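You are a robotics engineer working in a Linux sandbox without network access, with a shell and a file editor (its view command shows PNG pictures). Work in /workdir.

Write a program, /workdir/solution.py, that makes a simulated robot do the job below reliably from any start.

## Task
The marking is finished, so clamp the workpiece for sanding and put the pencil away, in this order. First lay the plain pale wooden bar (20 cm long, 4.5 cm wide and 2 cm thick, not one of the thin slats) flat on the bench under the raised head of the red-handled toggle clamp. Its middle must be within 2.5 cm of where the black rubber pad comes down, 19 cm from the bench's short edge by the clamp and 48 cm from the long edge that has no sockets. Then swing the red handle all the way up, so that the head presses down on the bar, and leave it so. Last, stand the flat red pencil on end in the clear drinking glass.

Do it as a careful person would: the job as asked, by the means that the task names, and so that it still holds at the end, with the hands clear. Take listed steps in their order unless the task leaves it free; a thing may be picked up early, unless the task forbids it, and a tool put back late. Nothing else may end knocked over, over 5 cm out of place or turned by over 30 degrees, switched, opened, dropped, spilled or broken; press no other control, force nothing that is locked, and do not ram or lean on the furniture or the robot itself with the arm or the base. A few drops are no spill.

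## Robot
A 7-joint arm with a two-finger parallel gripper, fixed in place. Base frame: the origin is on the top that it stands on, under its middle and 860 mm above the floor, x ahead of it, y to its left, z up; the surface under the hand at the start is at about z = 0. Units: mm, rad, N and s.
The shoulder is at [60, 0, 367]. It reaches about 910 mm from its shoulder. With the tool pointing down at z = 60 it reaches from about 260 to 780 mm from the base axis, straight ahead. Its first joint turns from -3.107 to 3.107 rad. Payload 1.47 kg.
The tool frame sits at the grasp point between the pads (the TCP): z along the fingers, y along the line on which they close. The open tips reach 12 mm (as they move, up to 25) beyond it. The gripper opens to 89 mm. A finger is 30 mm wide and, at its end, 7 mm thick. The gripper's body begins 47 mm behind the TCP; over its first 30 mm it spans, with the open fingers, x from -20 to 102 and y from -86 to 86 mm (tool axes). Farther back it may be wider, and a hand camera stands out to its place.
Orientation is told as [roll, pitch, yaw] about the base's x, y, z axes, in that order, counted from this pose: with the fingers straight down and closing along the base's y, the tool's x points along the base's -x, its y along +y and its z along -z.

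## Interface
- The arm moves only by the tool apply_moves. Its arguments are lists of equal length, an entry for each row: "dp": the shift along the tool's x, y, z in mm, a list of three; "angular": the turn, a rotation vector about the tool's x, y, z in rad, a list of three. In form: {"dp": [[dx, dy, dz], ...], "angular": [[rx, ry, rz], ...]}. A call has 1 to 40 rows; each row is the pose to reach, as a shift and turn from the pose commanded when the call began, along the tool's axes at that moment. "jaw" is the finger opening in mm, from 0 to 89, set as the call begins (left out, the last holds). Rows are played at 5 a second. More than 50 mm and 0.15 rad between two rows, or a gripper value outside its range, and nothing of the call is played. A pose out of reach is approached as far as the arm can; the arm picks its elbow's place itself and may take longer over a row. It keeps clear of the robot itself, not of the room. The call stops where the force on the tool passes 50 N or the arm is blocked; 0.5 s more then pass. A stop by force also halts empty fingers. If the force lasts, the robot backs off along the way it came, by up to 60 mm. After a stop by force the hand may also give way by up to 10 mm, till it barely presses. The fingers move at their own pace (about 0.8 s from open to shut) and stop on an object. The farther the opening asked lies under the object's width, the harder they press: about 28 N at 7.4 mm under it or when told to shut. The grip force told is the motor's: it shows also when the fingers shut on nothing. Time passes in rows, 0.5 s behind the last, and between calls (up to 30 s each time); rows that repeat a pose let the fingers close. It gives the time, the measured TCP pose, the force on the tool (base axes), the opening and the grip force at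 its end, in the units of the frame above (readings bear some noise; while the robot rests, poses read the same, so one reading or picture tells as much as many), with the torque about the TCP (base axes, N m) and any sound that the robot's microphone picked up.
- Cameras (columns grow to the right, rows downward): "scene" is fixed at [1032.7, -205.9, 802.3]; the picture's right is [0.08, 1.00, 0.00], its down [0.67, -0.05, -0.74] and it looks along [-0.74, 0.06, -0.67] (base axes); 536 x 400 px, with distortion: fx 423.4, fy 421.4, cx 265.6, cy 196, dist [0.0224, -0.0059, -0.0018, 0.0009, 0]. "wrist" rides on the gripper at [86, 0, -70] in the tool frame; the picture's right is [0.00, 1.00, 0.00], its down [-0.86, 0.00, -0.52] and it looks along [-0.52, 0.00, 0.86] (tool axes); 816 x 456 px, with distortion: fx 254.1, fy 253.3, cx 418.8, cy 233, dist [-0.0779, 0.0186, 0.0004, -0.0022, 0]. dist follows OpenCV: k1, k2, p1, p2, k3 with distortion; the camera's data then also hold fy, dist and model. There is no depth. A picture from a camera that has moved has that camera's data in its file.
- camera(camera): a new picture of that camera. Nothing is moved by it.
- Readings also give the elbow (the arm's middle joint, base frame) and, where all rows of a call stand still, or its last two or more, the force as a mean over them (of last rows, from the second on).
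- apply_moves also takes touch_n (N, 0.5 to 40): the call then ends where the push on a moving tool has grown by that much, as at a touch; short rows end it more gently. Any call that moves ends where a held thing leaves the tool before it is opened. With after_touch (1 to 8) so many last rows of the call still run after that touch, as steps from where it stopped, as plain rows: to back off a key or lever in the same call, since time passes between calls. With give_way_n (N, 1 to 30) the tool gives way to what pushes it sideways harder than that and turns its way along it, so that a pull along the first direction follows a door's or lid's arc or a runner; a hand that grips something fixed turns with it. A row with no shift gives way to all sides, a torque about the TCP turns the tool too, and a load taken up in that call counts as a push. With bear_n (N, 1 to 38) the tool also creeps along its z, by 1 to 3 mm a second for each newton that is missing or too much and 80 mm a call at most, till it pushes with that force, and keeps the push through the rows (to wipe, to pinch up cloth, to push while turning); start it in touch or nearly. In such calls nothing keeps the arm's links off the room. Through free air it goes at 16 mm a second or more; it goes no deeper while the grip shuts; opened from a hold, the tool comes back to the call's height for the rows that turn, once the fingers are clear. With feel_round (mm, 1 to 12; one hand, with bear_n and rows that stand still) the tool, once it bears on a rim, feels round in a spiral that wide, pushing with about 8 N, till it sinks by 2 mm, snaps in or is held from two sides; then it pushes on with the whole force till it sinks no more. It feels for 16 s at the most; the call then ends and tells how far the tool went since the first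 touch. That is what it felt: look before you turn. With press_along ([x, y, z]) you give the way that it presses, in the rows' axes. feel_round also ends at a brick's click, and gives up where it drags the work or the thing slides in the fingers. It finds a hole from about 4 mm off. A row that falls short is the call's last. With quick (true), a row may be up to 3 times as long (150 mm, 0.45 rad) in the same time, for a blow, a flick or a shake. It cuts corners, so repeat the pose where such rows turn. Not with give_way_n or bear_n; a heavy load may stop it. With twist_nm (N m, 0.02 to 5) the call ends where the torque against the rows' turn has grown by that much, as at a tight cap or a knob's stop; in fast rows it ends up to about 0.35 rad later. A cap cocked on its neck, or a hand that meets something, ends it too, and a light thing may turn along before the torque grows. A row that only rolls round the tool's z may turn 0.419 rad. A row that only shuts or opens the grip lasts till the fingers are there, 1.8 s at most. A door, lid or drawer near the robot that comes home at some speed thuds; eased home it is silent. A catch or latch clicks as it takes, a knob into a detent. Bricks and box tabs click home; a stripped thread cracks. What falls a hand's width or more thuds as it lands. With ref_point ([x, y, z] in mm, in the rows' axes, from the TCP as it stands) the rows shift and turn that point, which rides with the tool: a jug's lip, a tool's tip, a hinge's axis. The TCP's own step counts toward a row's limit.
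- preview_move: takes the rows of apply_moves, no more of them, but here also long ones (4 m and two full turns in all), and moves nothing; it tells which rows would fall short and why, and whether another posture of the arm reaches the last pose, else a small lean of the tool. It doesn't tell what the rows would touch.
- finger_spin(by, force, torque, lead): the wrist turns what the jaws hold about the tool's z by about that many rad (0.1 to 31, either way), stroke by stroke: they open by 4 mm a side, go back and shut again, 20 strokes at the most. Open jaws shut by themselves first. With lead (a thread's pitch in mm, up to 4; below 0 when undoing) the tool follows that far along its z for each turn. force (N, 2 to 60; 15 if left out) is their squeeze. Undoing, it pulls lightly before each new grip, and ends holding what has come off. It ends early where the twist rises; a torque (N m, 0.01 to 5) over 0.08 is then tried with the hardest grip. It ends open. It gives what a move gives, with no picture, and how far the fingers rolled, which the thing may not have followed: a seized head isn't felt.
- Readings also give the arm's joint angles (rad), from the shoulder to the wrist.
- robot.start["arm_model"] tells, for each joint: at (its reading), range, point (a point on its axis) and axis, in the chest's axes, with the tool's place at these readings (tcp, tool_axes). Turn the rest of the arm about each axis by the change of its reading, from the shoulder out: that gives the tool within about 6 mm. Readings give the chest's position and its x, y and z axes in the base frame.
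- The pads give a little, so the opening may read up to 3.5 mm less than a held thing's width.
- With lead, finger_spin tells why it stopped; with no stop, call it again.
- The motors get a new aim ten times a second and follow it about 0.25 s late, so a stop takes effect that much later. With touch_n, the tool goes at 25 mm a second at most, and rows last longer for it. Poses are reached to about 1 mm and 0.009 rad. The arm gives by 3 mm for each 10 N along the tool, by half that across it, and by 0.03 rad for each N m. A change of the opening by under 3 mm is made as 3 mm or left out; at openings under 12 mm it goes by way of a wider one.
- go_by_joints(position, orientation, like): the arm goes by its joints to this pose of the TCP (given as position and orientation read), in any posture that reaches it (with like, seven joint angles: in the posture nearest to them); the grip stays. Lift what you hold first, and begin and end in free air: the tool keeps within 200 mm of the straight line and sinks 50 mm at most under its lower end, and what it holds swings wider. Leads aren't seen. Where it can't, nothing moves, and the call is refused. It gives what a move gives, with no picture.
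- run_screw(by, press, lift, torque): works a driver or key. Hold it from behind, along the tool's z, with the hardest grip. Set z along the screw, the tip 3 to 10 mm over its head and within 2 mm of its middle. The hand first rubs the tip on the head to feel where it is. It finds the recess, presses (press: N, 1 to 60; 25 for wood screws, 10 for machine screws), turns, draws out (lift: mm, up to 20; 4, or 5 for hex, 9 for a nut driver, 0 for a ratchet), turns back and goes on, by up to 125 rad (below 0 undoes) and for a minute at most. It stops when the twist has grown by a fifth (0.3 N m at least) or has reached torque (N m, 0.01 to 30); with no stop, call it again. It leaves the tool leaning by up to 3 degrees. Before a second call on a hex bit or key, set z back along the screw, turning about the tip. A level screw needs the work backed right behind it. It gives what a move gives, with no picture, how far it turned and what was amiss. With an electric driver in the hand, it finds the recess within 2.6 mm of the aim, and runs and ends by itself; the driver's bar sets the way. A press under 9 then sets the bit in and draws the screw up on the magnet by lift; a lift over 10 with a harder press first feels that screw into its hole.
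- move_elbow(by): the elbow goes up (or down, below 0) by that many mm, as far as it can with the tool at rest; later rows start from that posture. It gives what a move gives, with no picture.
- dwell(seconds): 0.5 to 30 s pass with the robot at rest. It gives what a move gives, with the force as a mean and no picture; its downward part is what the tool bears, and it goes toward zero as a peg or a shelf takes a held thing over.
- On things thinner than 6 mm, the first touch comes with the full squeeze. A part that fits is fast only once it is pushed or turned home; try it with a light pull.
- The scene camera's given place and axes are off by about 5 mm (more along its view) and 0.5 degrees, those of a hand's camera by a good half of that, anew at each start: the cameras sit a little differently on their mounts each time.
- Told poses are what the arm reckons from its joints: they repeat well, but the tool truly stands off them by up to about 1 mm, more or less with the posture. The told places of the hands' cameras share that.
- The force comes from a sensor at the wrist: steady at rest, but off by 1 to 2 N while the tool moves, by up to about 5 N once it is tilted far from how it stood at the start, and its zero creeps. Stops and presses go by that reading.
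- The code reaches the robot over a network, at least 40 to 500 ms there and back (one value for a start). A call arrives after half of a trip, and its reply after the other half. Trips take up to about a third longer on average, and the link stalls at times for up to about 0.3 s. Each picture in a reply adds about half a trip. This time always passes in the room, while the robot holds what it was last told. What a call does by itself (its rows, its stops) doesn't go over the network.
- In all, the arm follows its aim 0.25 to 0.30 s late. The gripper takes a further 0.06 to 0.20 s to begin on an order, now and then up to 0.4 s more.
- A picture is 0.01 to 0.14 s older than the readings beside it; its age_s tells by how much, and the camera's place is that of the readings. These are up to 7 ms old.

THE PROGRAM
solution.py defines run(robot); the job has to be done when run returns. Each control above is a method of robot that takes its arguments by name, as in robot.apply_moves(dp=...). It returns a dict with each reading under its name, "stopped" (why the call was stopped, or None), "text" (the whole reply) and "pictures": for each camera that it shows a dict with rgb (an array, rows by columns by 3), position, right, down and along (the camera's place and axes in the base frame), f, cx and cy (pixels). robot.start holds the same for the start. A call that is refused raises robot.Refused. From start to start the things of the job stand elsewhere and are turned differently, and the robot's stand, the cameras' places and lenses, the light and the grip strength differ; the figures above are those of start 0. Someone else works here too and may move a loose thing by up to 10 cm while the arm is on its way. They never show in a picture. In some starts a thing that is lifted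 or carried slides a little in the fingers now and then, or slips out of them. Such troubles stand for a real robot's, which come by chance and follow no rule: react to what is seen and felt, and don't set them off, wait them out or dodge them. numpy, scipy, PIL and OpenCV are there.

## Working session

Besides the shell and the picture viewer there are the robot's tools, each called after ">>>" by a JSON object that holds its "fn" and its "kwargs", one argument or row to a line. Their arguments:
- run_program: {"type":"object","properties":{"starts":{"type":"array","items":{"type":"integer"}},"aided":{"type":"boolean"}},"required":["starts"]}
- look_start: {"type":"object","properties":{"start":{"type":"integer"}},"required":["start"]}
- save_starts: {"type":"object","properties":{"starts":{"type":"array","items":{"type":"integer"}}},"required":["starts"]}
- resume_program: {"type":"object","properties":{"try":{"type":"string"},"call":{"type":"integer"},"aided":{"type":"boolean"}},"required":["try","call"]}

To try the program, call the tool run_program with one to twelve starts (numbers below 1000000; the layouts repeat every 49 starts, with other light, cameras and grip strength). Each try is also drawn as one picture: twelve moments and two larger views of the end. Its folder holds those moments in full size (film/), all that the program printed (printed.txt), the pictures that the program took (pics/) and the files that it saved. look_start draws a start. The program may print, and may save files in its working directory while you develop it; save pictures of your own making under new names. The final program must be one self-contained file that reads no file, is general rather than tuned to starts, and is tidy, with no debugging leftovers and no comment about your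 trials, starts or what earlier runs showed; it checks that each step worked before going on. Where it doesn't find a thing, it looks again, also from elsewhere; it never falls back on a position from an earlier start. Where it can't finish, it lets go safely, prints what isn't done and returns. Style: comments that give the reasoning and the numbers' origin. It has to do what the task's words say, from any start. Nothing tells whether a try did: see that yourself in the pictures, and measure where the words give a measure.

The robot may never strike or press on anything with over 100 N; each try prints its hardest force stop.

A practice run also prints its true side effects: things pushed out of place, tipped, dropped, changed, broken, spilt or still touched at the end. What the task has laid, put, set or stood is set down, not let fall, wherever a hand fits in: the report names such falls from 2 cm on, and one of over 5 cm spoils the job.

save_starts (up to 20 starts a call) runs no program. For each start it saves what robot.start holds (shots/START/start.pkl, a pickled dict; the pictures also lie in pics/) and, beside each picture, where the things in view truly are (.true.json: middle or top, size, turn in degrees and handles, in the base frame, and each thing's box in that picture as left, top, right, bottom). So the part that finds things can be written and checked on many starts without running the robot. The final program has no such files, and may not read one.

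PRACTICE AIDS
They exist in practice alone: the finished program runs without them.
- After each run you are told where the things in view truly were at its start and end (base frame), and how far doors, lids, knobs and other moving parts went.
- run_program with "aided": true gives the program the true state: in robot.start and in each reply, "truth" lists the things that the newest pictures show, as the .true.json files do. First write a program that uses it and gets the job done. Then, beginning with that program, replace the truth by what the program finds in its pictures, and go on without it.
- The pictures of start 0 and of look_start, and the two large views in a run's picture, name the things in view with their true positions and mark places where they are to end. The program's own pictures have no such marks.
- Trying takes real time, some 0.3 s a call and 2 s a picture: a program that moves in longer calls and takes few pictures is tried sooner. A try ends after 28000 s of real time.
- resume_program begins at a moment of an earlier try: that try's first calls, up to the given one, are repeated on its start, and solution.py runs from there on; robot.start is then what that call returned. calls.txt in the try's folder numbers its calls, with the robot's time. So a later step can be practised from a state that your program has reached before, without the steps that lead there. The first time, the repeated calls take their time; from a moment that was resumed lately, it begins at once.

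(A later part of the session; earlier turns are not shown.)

```bash
cd /workdir; cat dev/p3_job.py
```

```text
# ------------------------------------------------------------------------------------- the job

# Openings leave about 10 mm a side: three times what the hand camera's place may be off by.
BAR_OPENING, PENCIL_OPENING, HANDLE_OPENING = 66.0, 34.0, 50.0
BAR_TOLERANCE = 12.0  # half of the 25 mm that the task allows
CAMERA_IN_TOOL = np.array([86.0, 0.0, -70.0])
FINDERS = {"bar": find_bar, "pencil": find_pencil, "glass": find_glass}

# A grip on a lying thing: the tool's yaw over the thing's, how far from its middle the finger's
# lowest part is (toward the camera's side), and the tool's lean.
Grip = namedtuple("Grip", "flip offset lean")


def grip_pose(place, grip, opening, height):
    """The pose for a grip, with the lowest finger corner at this height."""
    yaw = place.yaw + grip.flip
    axes = tool_axes(yaw, grip.lean)
    lowest = axes @ (-FINGER_HALF_WIDTH * np.sign(grip.lean), 0, tip_reach(opening))
    return middle(place) + grip.offset * heading(yaw) + height * UP - lowest, axes


def approach_path(place, grip, opening):
    """Down to a grip from 110 mm up, where the camera has the whole thing in view."""
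    return [grip_pose(place, grip, opening, height) for height in (110, 75, 40, 20, 0)]


def carry_path(start, grip, route, height):
    """Poses that carry the bar level, this high over the bench, along a route of places."""
    places = [start]
    for place in route:
        count = int(max(apart(places[-1], place) / 35, abs(place.yaw - places[-1].yaw) / 0.25)) + 1
        places += [Place(*p) for p in np.linspace(places[-1], place, count + 1)[1:]]
    return [grip_pose(place, grip, BAR_WIDTH, 1 + height) for place in places]


def in_tool(pose, points):
    return (points - pose[0]) @ pose[1]


def bar_balls(place, pose):
    """Tool-frame balls that fill the bar, which lies at place when the tool is at pose."""
    radius = BAR_HEIGHT / 2
    x, y = BAR_LENGTH / 2 - radius, BAR_WIDTH / 2 - radius
    ends = [in_tool(pose, to_base(place, [(-x, side, radius), (x, side, radius)])) for side in (-y, y)]
    return np.concatenate([rod_balls(start, end, radius, 11) for start, end in ends])


def pencil_balls(end, direction):
    """Tool-frame balls that fill a held pencil; its point may be at the free end."""
    return rod_balls(end - PENCIL_RED * direction, end + (PENCIL_POINT - 5) * direction, 5.0, 10)


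def pencil_as_gripped(grip):
    """The free end of the pencil's red part and its direction, in the tool's frame."""
    pose = grip_pose(Place(0.0, 0.0, -grip.flip), grip, PENCIL_WIDTH, 1.0)
    return in_tool(pose, np.array([PENCIL_RED / 2, 0, PENCIL_HEIGHT / 2])), pose[1][0]


class Job:
    def __init__(self, robot):
        self.robot = robot
        self.arm = Arm(robot)
        self.clamp = None
        self.handle = HANDLE_DOWN
        self.places = dict.fromkeys(FINDERS)
        self.felt = []          # blocks for things that a finger met though no picture told of them
        self.in_hand = None     # the held pencil's free end and direction, in the tool's frame
        self.pencil_stands = False
        self.surveys = 0

    # ---- what is known

    def blocks(self, *without):
        """All that the arm has to keep clear of, but for the named things."""
        if self.clamp is None:
            # Till the bench is known, stay above the tallest tool on it (220 mm).
            return STAND + [box(Place(0, 0, 0), (-2000, -2000, 0), (2000, 2000, 230))]
        bar, pencil, glass = (self.places[name] for name in ("bar", "pencil", "glass"))
        things = {"head": head_blocks(self.clamp, self.handle),
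                  "handle": handle_blocks(self.clamp, self.handle)}
        if bar:
            things["bar"] = [Block(bar, BAR_LENGTH / 2, BAR_WIDTH / 2, 0.0, BAR_HEIGHT, 0.0)]
        if pencil:
            things["pencil"] = [Block(pencil, PENCIL_RED / 2 + 5, PENCIL_WIDTH / 2, 0.0, PENCIL_HEIGHT, 0.0)]
        if glass:
            top = GLASS_FLOOR + PENCIL_RED + PENCIL_POINT if self.pencil_stands else GLASS_HEIGHT
            things["glass"] = [cylinder(glass.x, glass.y, GLASS_RADIUS + 1, top)]
        loose = [block for name, some in things.items() if name not in without for block in some]
        return STAND + [box(self.clamp, *corners) for corners in FITTINGS] + self.felt + loose

    def bar_in_place(self):
        bar = self.places["bar"]
        return bool(bar) and np.linalg.norm(to_local(self.clamp, middle(bar)) - PAD_SPOT) < BAR_TOLERANCE

    def clamp_is_shut(self):
        # The lever snaps home from about 12 degrees short of its stop, so it can't rest nearer.
        return self.handle > HANDLE_UP - np.radians(7)

    def undone(self):
        done = {"laying the bar under the clamp": self.clamp is not None and self.bar_in_place(),
                "shutting the clamp": self.clamp_is_shut(),
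                "standing the pencil in the glass": self.pencil_stands}
        return [name for name, is_done in done.items() if not is_done]

    # ---- looking

    def look(self, camera="wrist"):
        return View(self.robot.camera(camera=camera)["pictures"][camera], camera, self.arm)

    def track(self, name, views):
        """Look for a thing round its last place; someone may have moved it by 10 cm."""
        last = self.places[name]
        place = last and FINDERS[name](views, last, 130.0)
        if place:
            # Both ends are alike to a finder: keep the sense that the plans were made for.
            self.places[name] = place._replace(yaw=last.yaw + wrap(place.yaw - last.yaw, np.pi))
        return bool(place)

    def survey(self):
        """Pictures of all the bench in reach, from high up; each round looks from other places."""
        swing, radius = [(0.0, 400), (0.35, 470), (-0.35, 340)][self.surveys % 3]
        self.surveys += 1
        bearings = swing + np.array([-1.0, 0.0, 1.0])
        if self.arm.pose[0][1] > 0:
            bearings = bearings[::-1]
        views = []
        for bearing in bearings:
            # With the tool leaning by 30 degrees, the hand camera looks straight down.
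            position = self.arm.model.shoulder * (1, 1, 0) + radius * heading(bearing) + 380 * UP
            pose = (position, tool_axes(bearing, np.radians(30)))
            try:
                self.arm.begin([Option(0.0, [pose], None)], self.blocks())
            except Retry:
                continue
            views.append(self.look())
            if bearing == bearings[0]:
                views.append(self.look("scene"))
        views.append(self.look("scene"))
        self.clamp = self.clamp or find_clamp(views)
        if self.clamp:
            centre = Place(*to_base(self.clamp, (330, -180, 0))[:2], self.clamp.yaw)
            for name, finder in FINDERS.items():
                if not (name == "pencil" and (self.in_hand or self.pencil_stands)):
                    self.places[name] = finder(views, centre, 540.0)
        return views

    def look_down_on(self, point, height, unlike=None):
        """A picture from about straight above a point; with unlike, at another yaw than that."""
        blocks, options = self.blocks(), []
        outward = heading(np.arctan2(*(point - self.arm.model.shoulder)[1::-1]))
        for yaw, lean, out, higher in itertools.product(np.arange(12) * np.pi / 6, (15, 30), (0, 70), (0, 60)):
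            axes = tool_axes(yaw, np.radians(lean))
            eye = point * (1, 1, 0) + out * outward + (height + higher) * UP
            path = [(eye - axes @ CAMERA_IN_TOOL, axes)]
            cost = out / 70 + higher / 60 + path_crowding(path, self.arm.opening, blocks, self.arm.load)
            if unlike is not None:
                cost += 1.5 * max(0.0, np.cos(yaw - unlike) + 0.3)
            options.append(Option(cost, path, yaw))
        yaw = self.arm.begin(options, blocks).choice
        return self.look(), yaw

    def locate(self, name):
        """Make sure of a thing's place from close by; search the bench if it isn't there."""
        for searches_left in (2, 1, 0):
            if self.places[name]:
                view, _ = self.look_down_on(middle(self.places[name]), 330)
                if self.track(name, [view]):
                    return
            if searches_left:
                self.survey()
        self.places[name] = None
        raise Retry(f"the {name} isn't seen")

    def check_glass(self):
        """The glass is the one loose thing that is tall enough to be knocked over in passing."""
        self.track("glass", [self.look("scene"), self.look()])

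    def inspect_clamp(self):
        """See how the lever stands and where the bar lies."""
        view, _ = self.look_down_on(to_base(self.clamp, (0, -30, 0)), 320)
        angle = handle_angle([view], self.clamp)
        if angle is None:
            raise Retry("the clamp's lever isn't seen")
        self.handle = angle
        if not self.track("bar", [view]):
            self.locate("bar")

    def find_things(self):
        """Find the clamp, and measure it from two sides so that the camera's offset evens out."""
        self.arm.set_jaw(89)
        self.survey()
        if self.clamp is None:
            raise Retry("the clamp isn't seen")
        try:
            first, yaw = self.look_down_on(middle(self.clamp), 300)
            second, _ = self.look_down_on(middle(self.clamp), 300, unlike=yaw)
            self.clamp = fit_clamp([first, second], self.clamp)
        except Retry:
            self.clamp = None
            raise
        if self.clamp is None:
            raise Retry("what looked like the clamp is none")

    # ---- handling

    def back_off(self, *without):
        """Draw the hand up or back into free air, whichever way is clearer."""
        pose, blocks = self.arm.pose, self.blocks(*without)
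        inward = -heading(np.arctan2(*(pose[0] - self.arm.model.shoulder)[1::-1]))
        ways = []
        for direction in (UP, -pose[1][:, 2], UP - pose[1][:, 2], UP + 0.4 * inward, UP - 0.4 * inward):
            path = between(pose, shifted(pose, 110 * direction / np.linalg.norm(direction)), 8)
            hand = np.r_[palm_balls(self.arm.opening), finger_balls(self.arm.opening)]
            gaps = clearance(placed(hand, *map(np.array, zip(*path))), blocks)
            ways.append((float(np.minimum(gaps, 25).sum()) + 10 * direction[2] / np.linalg.norm(direction), path))
        for _, path in sorted(ways, key=lambda way: -way[0]):
            if path[-1][0][2] > pose[0][2] and self.arm.reaches(path):
                self.arm.move(path[-1], step=15.0)
                return

    def pick(self, name, options, opening, width):
        """Grip a lying thing by the best of the options, looking again on the way down."""
        planned = self.places[name]
        self.arm.set_jaw(opening)
        option = self.arm.begin(options, self.blocks())
        grip = option.choice[0]
        # The second look is from just above the thing, so that a late shove is still noticed.
        for height in (110, 45):
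            self.arm.must_move(grip_pose(self.places[name], grip, opening, height), step=15.0)
            view = self.look()
            if not self.track(name, [view]):
                raise Retry(f"the {name} isn't where it was")
            place = self.places[name]
            if apart(place, planned) > 12 or abs(place.yaw - planned.yaw) > 0.12:
                raise Retry(f"the {name} has been moved")
        self.arm.must_move(grip_pose(place, grip, opening, 28), step=10.0)
        # Feel for the bench, or for a slat that lies close beside the thing.
        contact = grip_pose(place, grip, opening, 0)[0][2]
        self.arm.feel_down(contact - 3, 3.0)
        landed = self.arm.pose[0][2] - contact
        if landed > {"bar": 9.0, "pencil": 3.0}[name]:
            x, y, _ = grip_pose(place, grip._replace(lean=0.0), opening, 0)[0]
            self.felt.append(Block(Place(x, y, place.yaw), 5.0, opening / 2 + 7, 0.0, landed, 0.0))
            raise Retry(f"a finger met something beside the {name}")
        # The tips come forward as they shut; leave them 1 mm of air on top of that.
        rise = tip_drop(width, grip.lean) - tip_drop(opening, grip.lean) + 1.0
        self.arm.move(shifted(self.arm.pose, rise * UP))
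        self.arm.set_jaw(0)
        if abs(self.arm.opening - width) > 4:
            self.arm.set_jaw(opening)
            raise Retry(f"the fingers didn't close on the {name}")
        return option

    def holds(self, width):
        return abs(self.arm.opening - width) < 5

    def put_down(self):
        """Set what the hand holds on whatever is under it, and let go."""
        if self.arm.load is not None and self.arm.opening > 4:
            lowest = over_bench(placed(self.arm.load, *self.arm.pose))
            try:
                self.arm.feel_down(self.arm.pose[0][2] - lowest - 10, 4.0)
            except Retry:
                pass
        self.arm.set_jaw(min(89.0, max(self.arm.opening + 20, PENCIL_OPENING)))
        self.arm.load = self.in_hand = None

    # ---- the bar

    def bar_options(self, grips, spots, entries):
        """Grips on the bar, each with its best ways to lie crosswise at one of the spots.

        Spots, and the entries from which they are come to, are (u, v) in the clamp's frame."""
        bar, options = self.places["bar"], []
        blocks, firm = self.blocks("bar"), self.blocks("bar", "pencil")
        crosswise = bar.yaw + wrap(self.clamp.yaw - bar.yaw, np.pi)
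        for flip, (offset, lean), spot, half_turns in itertools.product((0.0, np.pi), grips, spots, (0, 1, -1)):
            grip = Grip(flip, offset, np.radians(lean))
            goal = Place(*to_base(self.clamp, (*spot, 0))[:2], crosswise + half_turns * np.pi)
            down = approach_path(bar, grip, BAR_OPENING)
            load = bar_balls(bar, grip_pose(bar, grip, BAR_WIDTH, 1))
            laid = grip_pose(goal, grip, BAR_WIDTH, 1)
            # A finger may land on the pencil, which only makes the grip shallower.
            cost = (path_crowding(down, BAR_OPENING, firm) + min(path_crowding(down, BAR_OPENING, blocks), 2.0)
                    + path_crowding([laid, backed(laid, 40)], BAR_OPENING, firm)
                    + path_crowding([laid], BAR_WIDTH, blocks, load)
                    + abs(lean) / 25 + abs(offset) / 15 + 0.5 * abs(goal.yaw - bar.yaw))
            if not np.isfinite(cost):
                continue
            routes = []
            for u, v in entries:
                entry = Place(*to_base(self.clamp, (spot[0] + u, spot[1] + v, 0))[:2], goal.yaw)
                halfway = (np.array(bar) + entry) / 2
                detours = halfway + 130 * heading(self.clamp.yaw + np.arange(4) * np.pi / 2)
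                routes += [[entry]] + [[Place(*detour), entry] for detour in detours]
            # Low is safe: should the bar slip, it hardly falls. Over the glass is the last resort.
            ways = []
            for height, dislike in ((18, 0.0), (30, 0.3), (125, 4.0)):
                if ways and min(way.cost for way in ways) < cost + dislike + 0.8:
                    break
                for route in routes:
                    path = carry_path(bar, grip, route, height) + carry_path(route[-1], grip, [goal], min(height, 30))
                    length = sum(apart(a, b) for a, b in zip([bar] + route, route + [goal]))
                    crowded = path_crowding(path[1:], BAR_WIDTH, blocks, load)
                    ways.append(Option(cost + dislike + length / 400 + crowded, down + path + [laid], (grip, path)))
            options += sorted(ways, key=lambda way: way.cost)[:6]
        return options

    def bar_to_clamp(self):
        """The head comes down on the bar's middle, so the hand takes it near an end. And the raised
        head hangs over the spot, so the bar comes in level: from the front, a corner or lengthwise."""
        return self.bar_options(((60, 0), (70, 0), (48, -12), (60, -12), (-80, 42)), [PAD_SPOT[:2]],
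                                ((0, -55), (50, -40), (-50, -40), (125, -5), (-125, -5)))

    def bar_to_open_bench(self):
        """Any grip will do to bring the bar to a spot where it can be taken anew."""
        here = to_local(self.clamp, middle(self.places["bar"]))[:2]
        spots = [spot for spot in ((150, -100), (200, -200), (300, -120), (60, -250), (320, -300))
                 if np.linalg.norm(here - spot) > 60]
        options = self.bar_options(itertools.product((0, -35, 35, -70, 70), (0, 20)), spots, [(0, 0)])
        pad = to_base(self.clamp, PAD_SPOT)
        return [o._replace(cost=o.cost + np.linalg.norm(o.path[-1][0] - pad) / 100) for o in options]

    def lay_bar(self):
        self.locate("bar")
        self.check_glass()
        if self.bar_in_place():
            return
        planned = self.places["bar"]
        try:
            grip, path = self.pick("bar", self.bar_to_clamp(), BAR_OPENING, BAR_WIDTH).choice
        except NoWay:
            grip, path = self.pick("bar", self.bar_to_open_bench(), BAR_OPENING, BAR_WIDTH).choice
        gripped, expected = self.arm.pose, grip_pose(planned, grip, BAR_WIDTH, 1)
        self.arm.load = bar_balls(self.places["bar"], gripped)
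        higher = (gripped[0][2] - expected[0][2]) * UP
        path = [shifted(pose, higher) for pose in path]
        try:
            self.arm.must_move((np.r_[gripped[0][:2], path[0][0][2]], gripped[1]), step=6.0)
            # Anything that the bar brushes ends the move.
            self.arm.must_move(*path[1:], step=20.0, touch_n=8.0)
            if not self.holds(BAR_WIDTH):
                raise Retry("the bar has slipped")
        finally:
            x, y, _ = placed(self.arm.load, *self.arm.pose)[:, :3].mean(0)
            self.places["bar"] = Place(x, y, np.arctan2(*self.arm.pose[1][1::-1, 0]))
            self.put_down()
        self.back_off("bar")
        self.inspect_clamp()

    # ---- the clamp

    def swing_options(self, start, end):
        """Grips on the red handle, each with its arc round the pivot.

        The closing line keeps its place on the handle (rolled round it by `roll`). The hand may
        turn about that line as the handle rises, since the pads let it."""
        frame = turn(UP, self.clamp.yaw)
        blocks = self.blocks("head", "handle")
        angles = np.linspace(start, end, int(abs(end - start) / 0.06) + 2)
        options = []
        for radius, roll, steep, lag, flip in itertools.product(
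                (100, 80), np.radians((0, -20, 20, -38, 38)), np.radians((-15, 10, 35, 55)),
                np.radians((0, 20, 40, 55)), (1, -1)):
            path = []
            for angle in angles:
                # steep: how far the fingers point down along the handle instead of square to it
                pitch = steep + lag * (angle - HANDLE_DOWN) / (HANDLE_UP - HANDLE_DOWN)
                axes = frame @ turn((1, 0, 0), angle) @ turn((0, 1, 0), roll) @ turn((1, 0, 0), -pitch) \
                    @ tool_axes(flip * np.pi / 2)
                # The handle lies 8 mm beyond the TCP, which is 17 mm in from the tips.
                path.append((to_base(self.clamp, lever_point(angle, radius)) - 8 * axes[:, 2], axes))
            way_in, way_out = [backed(path[0], d) for d in (80, 40)], [backed(path[-1], d) for d in (40, 80)]
            cost = (1.5 * abs(roll) + 0.8 * lag + 0.4 * abs(steep) + (100 - radius) / 60
                    + path_crowding(way_in + path[::3] + way_out, HANDLE_OPENING, blocks)
                    + path_crowding(way_in + path[:1], HANDLE_OPENING, head_blocks(self.clamp, start))
                    + path_crowding(path[-1:] + way_out, HANDLE_OPENING, head_blocks(self.clamp, end)))
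            options.append(Option(cost, way_in + path[::3] + path[-1:] + way_out, path))
        return options

    def swing_handle(self, end):
        self.arm.set_jaw(HANDLE_OPENING)
        arc = self.arm.begin(self.swing_options(self.handle, end), self.blocks()).choice
        try:
            self.arm.must_move(backed(arc[0], 40), step=15.0)
            self.arm.must_move(arc[0], step=5.0, touch_n=6.0)
            self.arm.set_jaw(0)
            if not 10 < self.arm.opening < 30:
                raise Retry("the fingers didn't close on the handle")
            self.arm.move(*arc[1:])
            self.handle = end
        finally:
            self.arm.set_jaw(HANDLE_OPENING)
            self.arm.move(backed(self.arm.pose, 80), step=15.0)
        self.inspect_clamp()

    def shut_clamp(self):
        self.swing_handle(HANDLE_UP)

    def open_clamp(self):
        self.swing_handle(HANDLE_DOWN)

    # ---- the pencil

    def standing_pose(self, in_hand, yaw, height, lean=np.radians(12)):
        """The pose that has the red part's free end at this height in the glass, hand toward yaw.

        The pencil leans away from the hand, and its foot is 6 mm off the middle that way. It then
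        ends about 8 mm short of the rim, and only tips gently onto it when it is let go."""
        end, direction = in_hand
        axes = tool_axes(yaw, np.arctan2(direction[2], direction[0]) + lean - np.pi / 2)
        return middle(self.places["glass"]) - 6 * heading(yaw) + height * UP - axes @ end, axes

    def standing_options(self, in_hand):
        glass, options = self.places["glass"], []
        rim = [cylinder(*(middle(glass) + GLASS_RADIUS * way)[:2], 1.0, GLASS_HEIGHT)
               for way in heading(np.arange(16) * np.pi / 8)]
        blocks = self.blocks("glass", "pencil") + rim
        for yaw in np.arange(24) * np.pi / 12:
            path = [self.standing_pose(in_hand, yaw, height) for height in (135, 95, 55, GLASS_FLOOR)]
            path += [backed(path[-1], 35), backed(path[-1], 70)]
            options.append(Option(path_crowding(path, PENCIL_OPENING, blocks), path, yaw))
        return options

    def pencil_options(self):
        """Grips near either end with a leaning tool, so that it needn't lie level over the glass."""
        pencil, blocks, options = self.places["pencil"], self.blocks("pencil"), []
        for lean in np.radians((15, 25, 35, 45)):
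            standing = self.arm.rank(self.standing_options(pencil_as_gripped(Grip(0.0, -48.0, lean))), blocks)
            for flip, offset in itertools.product((0.0, np.pi), (-48.0, -38.0)):
                grip = Grip(flip, offset, lean)
                path = approach_path(pencil, grip, PENCIL_OPENING)
                cost = (path_crowding(path, PENCIL_OPENING, blocks) + 3 * abs(lean - np.radians(28))
                        + (offset + 48) / 10 + (standing[0][0].cost if standing else np.inf))
                options.append(Option(cost, path, (grip,)))
        return options

    def check_pencil_in_hand(self, view):
        """It may have slid or turned between the pads."""
        seen = pencil_in_hand(view, *self.in_hand) if self.holds(PENCIL_WIDTH) else None
        if seen is None:
            raise Retry("the pencil isn't in the hand as it should be")
        self.in_hand = seen
        self.arm.load = pencil_balls(*seen)

    def take_pencil(self):
        self.locate("glass")
        self.locate("pencil")
        grip, = self.pick("pencil", self.pencil_options(), PENCIL_OPENING, PENCIL_WIDTH).choice
        self.in_hand = pencil_as_gripped(grip)
        self.arm.load = pencil_balls(*self.in_hand)
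        self.arm.must_move(shifted(self.arm.pose, 20 * UP), step=5.0)
        self.check_pencil_in_hand(self.look())
        self.arm.must_move(shifted(self.arm.pose, 90 * UP), step=15.0)
        self.places["pencil"] = None

    def stand_pencil(self):
        planned = self.places["glass"]
        if planned is None:
            return self.locate("glass")
        yaw = self.arm.begin(self.standing_options(self.in_hand), self.blocks()).choice
        # Aim, look, and aim again till the free end hangs over the glass's mouth.
        for _ in range(4):
            view = self.look()
            self.check_pencil_in_hand(view)
            if not self.track("glass", [view]):
                return self.locate("glass")
            if apart(self.places["glass"], planned) > 25:
                return None
            aim = self.standing_pose(self.in_hand, yaw, 125)
            miss = np.linalg.norm((aim[0] - self.arm.pose[0])[:2])
            self.arm.must_move(aim, step=10.0)
            if miss < 4:
                break
        # Slowly, and only as far as the first touch: on the floor, or on the rim if the aim is off.
        lowest = self.standing_pose(self.in_hand, yaw, GLASS_FLOOR - 10)[0][2]
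        self.arm.feel_down(lowest, 3.0)
        if self.arm.pose[0][2] - lowest > 50:
            self.arm.must_move(aim, step=10.0)
            raise Retry("the pencil met something above the glass's floor")
        self.arm.set_jaw(PENCIL_OPENING)
        self.arm.load = self.in_hand = None
        self.arm.move(backed(self.arm.pose, 70), step=8.0)
        self.pencil_stands = True
        self.inspect_glass()

    def inspect_glass(self):
        views = [self.look()]
        views.append(self.look_down_on(middle(self.places["glass"]), 400)[0])
        self.track("glass", views)
        self.pencil_stands = pencil_in_glass(views, self.places["glass"])

    # ---- the order of things

    def next_step(self):
        if self.clamp is None:
            return self.find_things
        if not self.bar_in_place():
            return self.open_clamp if self.handle > HANDLE_DOWN + np.radians(10) else self.lay_bar
        if not self.clamp_is_shut():
            return self.shut_clamp
        if not self.pencil_stands:
            return self.stand_pencil if self.in_hand else self.take_pencil
        return None

    def recover(self):
        """After a mishap: note what has left the hand, and get into free air."""
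        if self.in_hand and not self.holds(PENCIL_WIDTH):
            self.arm.load = self.in_hand = None
            self.arm.set_jaw(PENCIL_OPENING)
        if self.clamp and self.arm.pose[0][2] < 130:
            self.back_off("bar", "pencil")

    def work(self):
        attempts = {}
        while (step := self.next_step()):
            attempts[step] = attempts.get(step, 0) + 1
            if attempts[step] > 8:
                raise GiveUp(f"{step.__name__} didn't succeed in 8 attempts")
            try:
                step()
            except (Retry, self.robot.Refused) as trouble:
                print(f"{step.__name__}: {trouble}")
                self.recover()


def run(robot):
    job = Job(robot)
    try:
        job.work()
    except GiveUp as trouble:
        print(f"Giving up: {trouble}")
        if job.arm.load is not None:
            job.put_down()
            job.back_off()
    print("Not done: " + ", ".join(job.undone()) if job.undone() else "The job is done.")
```

```bash
cd /workdir; cat dev/p2_truth.py dev/p9_log.py dev/common.py dev/sheet.py dev/build.sh
```

```text
TR={}
NM=dict(bar='burnt-ended scribe strip',pencil='carpenter pencil',glass='tumbler',cl='toggle clamp lever')
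class View:
    def __init__(s,pic,camera,arm): s.pose=arm.pose
def _pl(n):
    t=TR.get(NM[n]); return t and Place(t['centre'][0],t['centre'][1],np.radians(t['yaw']))
def find_bar(v,a,r): return _pl('bar')
def find_pencil(v,a,r): return _pl('pencil')
def find_glass(v,a,r): return _pl('glass')
def find_clamp(v):
    c=TR[NM['cl']]; return Place(c['pivot'][0],c['pivot'][1],np.arctan2(c['axis'][1],c['axis'][0]))
def fit_clamp(v,g): return find_clamp(v)
def handle_angle(v,c): return HANDLE_DOWN+np.radians(TR[NM['cl']]['now'])
def pencil_in_hand(v,e,d): return e,d
def pencil_in_glass(v,g):
    t=TR[NM['pencil']]; print(t); return t['centre'][2]>40


import pickle as _pk, time as _tm, sys as _sys
_run=run
TR=globals().get('TR',{})
class _Spy:
    def __init__(s,r):
        s._r=r; s.start=r.start; s.Refused=r.Refused; s.n=0; s.k=0; s.last=r.start; s.peak=0
        for t in r.start.get('truth',[]) or []: TR[t['name']]=t
        _pk.dump({k:v for k,v in r.start.items() if k!='pictures'},open('start.pkl','wb'))
    def __getattr__(s,n):
        f=getattr(s._r,n)
        def g(**k):
            s.k+=1
            st=[];fr=_sys._getframe(1)
            while fr:
                if fr.f_code.co_filename==g.__code__.co_filename: st.append(fr.f_code.co_name)
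                fr=fr.f_back
            st='/'.join(x for x in st[::-1] if x not in('run','work','must_move','move','<module>'))
            try: o=f(**k)
            except s.Refused as e: print(f'  #{s.k} {st} {n} REFUSED {e}'); raise
            for t in o.get('truth',[]) or []: TR[t['name']]=t
            if n=='camera':
                p=dict(o['pictures'][k['camera']]); p['rgb']=cv2.imencode('.png',np.ascontiguousarray(p['rgb']))[1]
                _pk.dump(dict(pic=p,camera=k['camera'],reading={a:b for a,b in s.last.items() if a not in('pictures','truth','arm_model')},truth=dict(TR),seen=[t['name'] for t in o.get('truth',[]) or []],stack=st,call=s.k),open(f'v{s.n:03d}.pkl','wb')); print(f'  #{s.k} {st} PIC v{s.n:03d} {k["camera"]}'); s.n+=1
            elif n=='preview_move':
                if 'would fall short' in o: print(f'  #{s.k} {st} PREVIEW',o['text'])
            else:
                s.last=o
                print(f'  #{s.k} {st} {n[:5]} t={o["t"]} p={o["position"]} F={o["contact_force"]} w={o["gripper_width"]} q={np.round(o["joint angles"],1).tolist()}',('like '+str(np.round(k['like'],1).tolist())) if 'like' in k and np.abs(np.array(k['like'])-o['joint angles']).max()>.2 else '',(o['stopped'] or '')[:70],*[l for l in o['text'].split('\n') if 'sound' in l or 'hear' in l])
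            return o
        return g
def run(robot):
    import io,contextlib
    t=_tm.process_time(); buf=io.StringIO()
    try:
        with contextlib.redirect_stdout(buf): _run(_Spy(robot))
    finally:
        open('log.txt','w').write(buf.getvalue())
        print('\n'.join(l[:200] for l in buf.getvalue().split('\n') if l and (not l.startswith('  ') or 'REFUSED' in l))[-900:]); print('cpu',round(_tm.process_time()-t))
import json,pickle,glob,numpy as np,os
NAMES=dict(bar='burnt-ended scribe strip',pen='carpenter pencil',gl='tumbler',cl='toggle clamp lever',tm='countertop template strip')
def truth(s):
    T={}
    for c in ('scene','wrist'):
        for t in json.load(open(f'/workdir/shots/{s}/pics/000_{c}.true.json'))['things']: T[t['name']]=t
    return T
def start(s): return pickle.load(open(f'/workdir/shots/{s}/start.pkl','rb'))
def starts(): return sorted(int(x) for x in os.listdir('/workdir/shots'))
def frame(T):
    c=T[NAMES['cl']]; a=np.array(c['axis'][:2]); a/=np.linalg.norm(a)
    R=np.array([a,[-a[1],a[0]]]); return np.array(c['pivot'][:2]),R,np.degrees(np.arctan2(a[1],a[0]))
import cv2
class Cam:
    def __init__(s,p):
        s.rgb=p.get('rgb'); s.o=np.array(p['position'],float); M=np.array([p['right'],p['down'],p['along']],float)
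        U,_,V=np.linalg.svd(M); s.M=U@V
        s.K=np.array([[p['f'],0,p['cx']],[0,p['fy'],p['cy']],[0,0,1.]]); s.d=np.array(p['dist'],float)
    def proj(s,P):
        q=(np.asarray(P,float)-s.o)@s.M.T; z=np.maximum(q[...,2],1e-3); x=q[...,0]/z;y=q[...,1]/z; r=np.minimum(x*x+y*y,9); k1,k2,p1,p2,k3=s.d
        g=1+r*(k1+r*(k2+r*k3))
        return np.stack([(x*g+2*p1*x*y+p2*(r+2*x*x))*s.K[0,0]+s.K[0,2],(y*g+p1*(r+2*y*y)+2*p2*x*y)*s.K[1,1]+s.K[1,2]],-1)
    def ray(s,px):
        n=cv2.undistortPointsIter(np.array(px,float).reshape(-1,1,2),s.K,s.d,None,None,(3,50,1e-9)).reshape(-1,2)
        r=np.c_[n,np.ones(len(n))]@s.M; return r/np.linalg.norm(r,axis=1)[:,None]
    def onz(s,px,z):
        r=s.ray(px); return s.o+r*((z-s.o[2])/r[:,2])[:,None]
    def plane(s,o,a,b,ra,rb,res):
        A,B=np.meshgrid(np.arange(*ra,res),np.arange(*rb,res)[::-1]); P=np.array(o)+A[...,None]*np.array(a)+B[...,None]*np.array(b)
        m=s.proj(P).astype(np.float32); return cv2.remap(np.ascontiguousarray(s.rgb[...,::-1]),m,None,cv2.INTER_CUBIC)
def grid(im,ra,rb,res,st):
    im=im.copy(); ov=im.copy()
    for a in range(int(np.ceil(ra[0]/st))*st,ra[1],st):
        x=int(round((a-ra[0])/res)); cv2.line(ov,(x,0),(x,im.shape[0]),(255,255,0),1); cv2.putText(im,str(a),(x,im.shape[0]-4),0,.35,(255,255,255),1); cv2.putText(ov,str(a),(x,im.shape[0]-4),0,.35,(255,255,255),1)
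    for b in range(int(np.ceil(rb[0]/st))*st,rb[1],st):
        y=im.shape[0]-1-int(round((b-rb[0])/res)); cv2.line(ov,(0,y),(im.shape[1],y),(255,255,0),1); cv2.putText(im,str(b),(0,y),0,.35,(255,255,255),1); cv2.putText(ov,str(b),(0,y),0,.35,(255,255,255),1)
    return cv2.addWeighted(im,.65,ov,.35,0)
def tri(obs):
    A=np.zeros((3,3));b=np.zeros(3)
    for o,r in obs: P=np.eye(3)-np.outer(r,r);A+=P;b+=P@o
    x=np.linalg.solve(A,b); return x,[np.linalg.norm(np.cross(x-o,r)) for o,r in obs]
def loadpic(path):
    p=json.load(open(path[:-4]+'.json')); p['rgb']=cv2.imread(path)[...,::-1].copy(); return p
def F3(s):
    o,R,y=frame(truth(s)); return np.r_[o,0],np.array([[*R[0],0],[*R[1],0],[0,0,1]]).T
import sys,cv2,numpy as np
def sheet(files,cols,out,scale=1,labels=None):
    ims=[cv2.imread(f) if isinstance(f,str) else f for f in files]
    ims=[cv2.resize(i,None,fx=scale,fy=scale,interpolation=cv2.INTER_AREA if scale<1 else cv2.INTER_CUBIC) for i in ims]
    h=max(i.shape[0] for i in ims);w=max(i.shape[1] for i in ims)
    rows=(len(ims)+cols-1)//cols
    S=np.zeros((rows*h,cols*w,3),np.uint8)
    for k,i in enumerate(ims):
        i=i.copy()
        if labels: cv2.putText(i,str(labels[k]),(4,18),0,0.6,(0,255,255),2)
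        S[k//cols*h:k//cols*h+i.shape[0],k%cols*w:k%cols*w+i.shape[1]]=i
    cv2.imwrite(out,S)
#!/bin/bash
# build.sh truth | log | final
cd /workdir/dev
case $1 in
truth) cat p0_head.py p1_robot.py p2_truth.py p3_job.py p9_log.py;;
log) cat p0_head.py p1_robot.py p2_see.py p3_job.py p9_log.py;;
final) cat p0_head.py p1_robot.py p2_see.py p3_job.py;;
esac > ../solution.py
```

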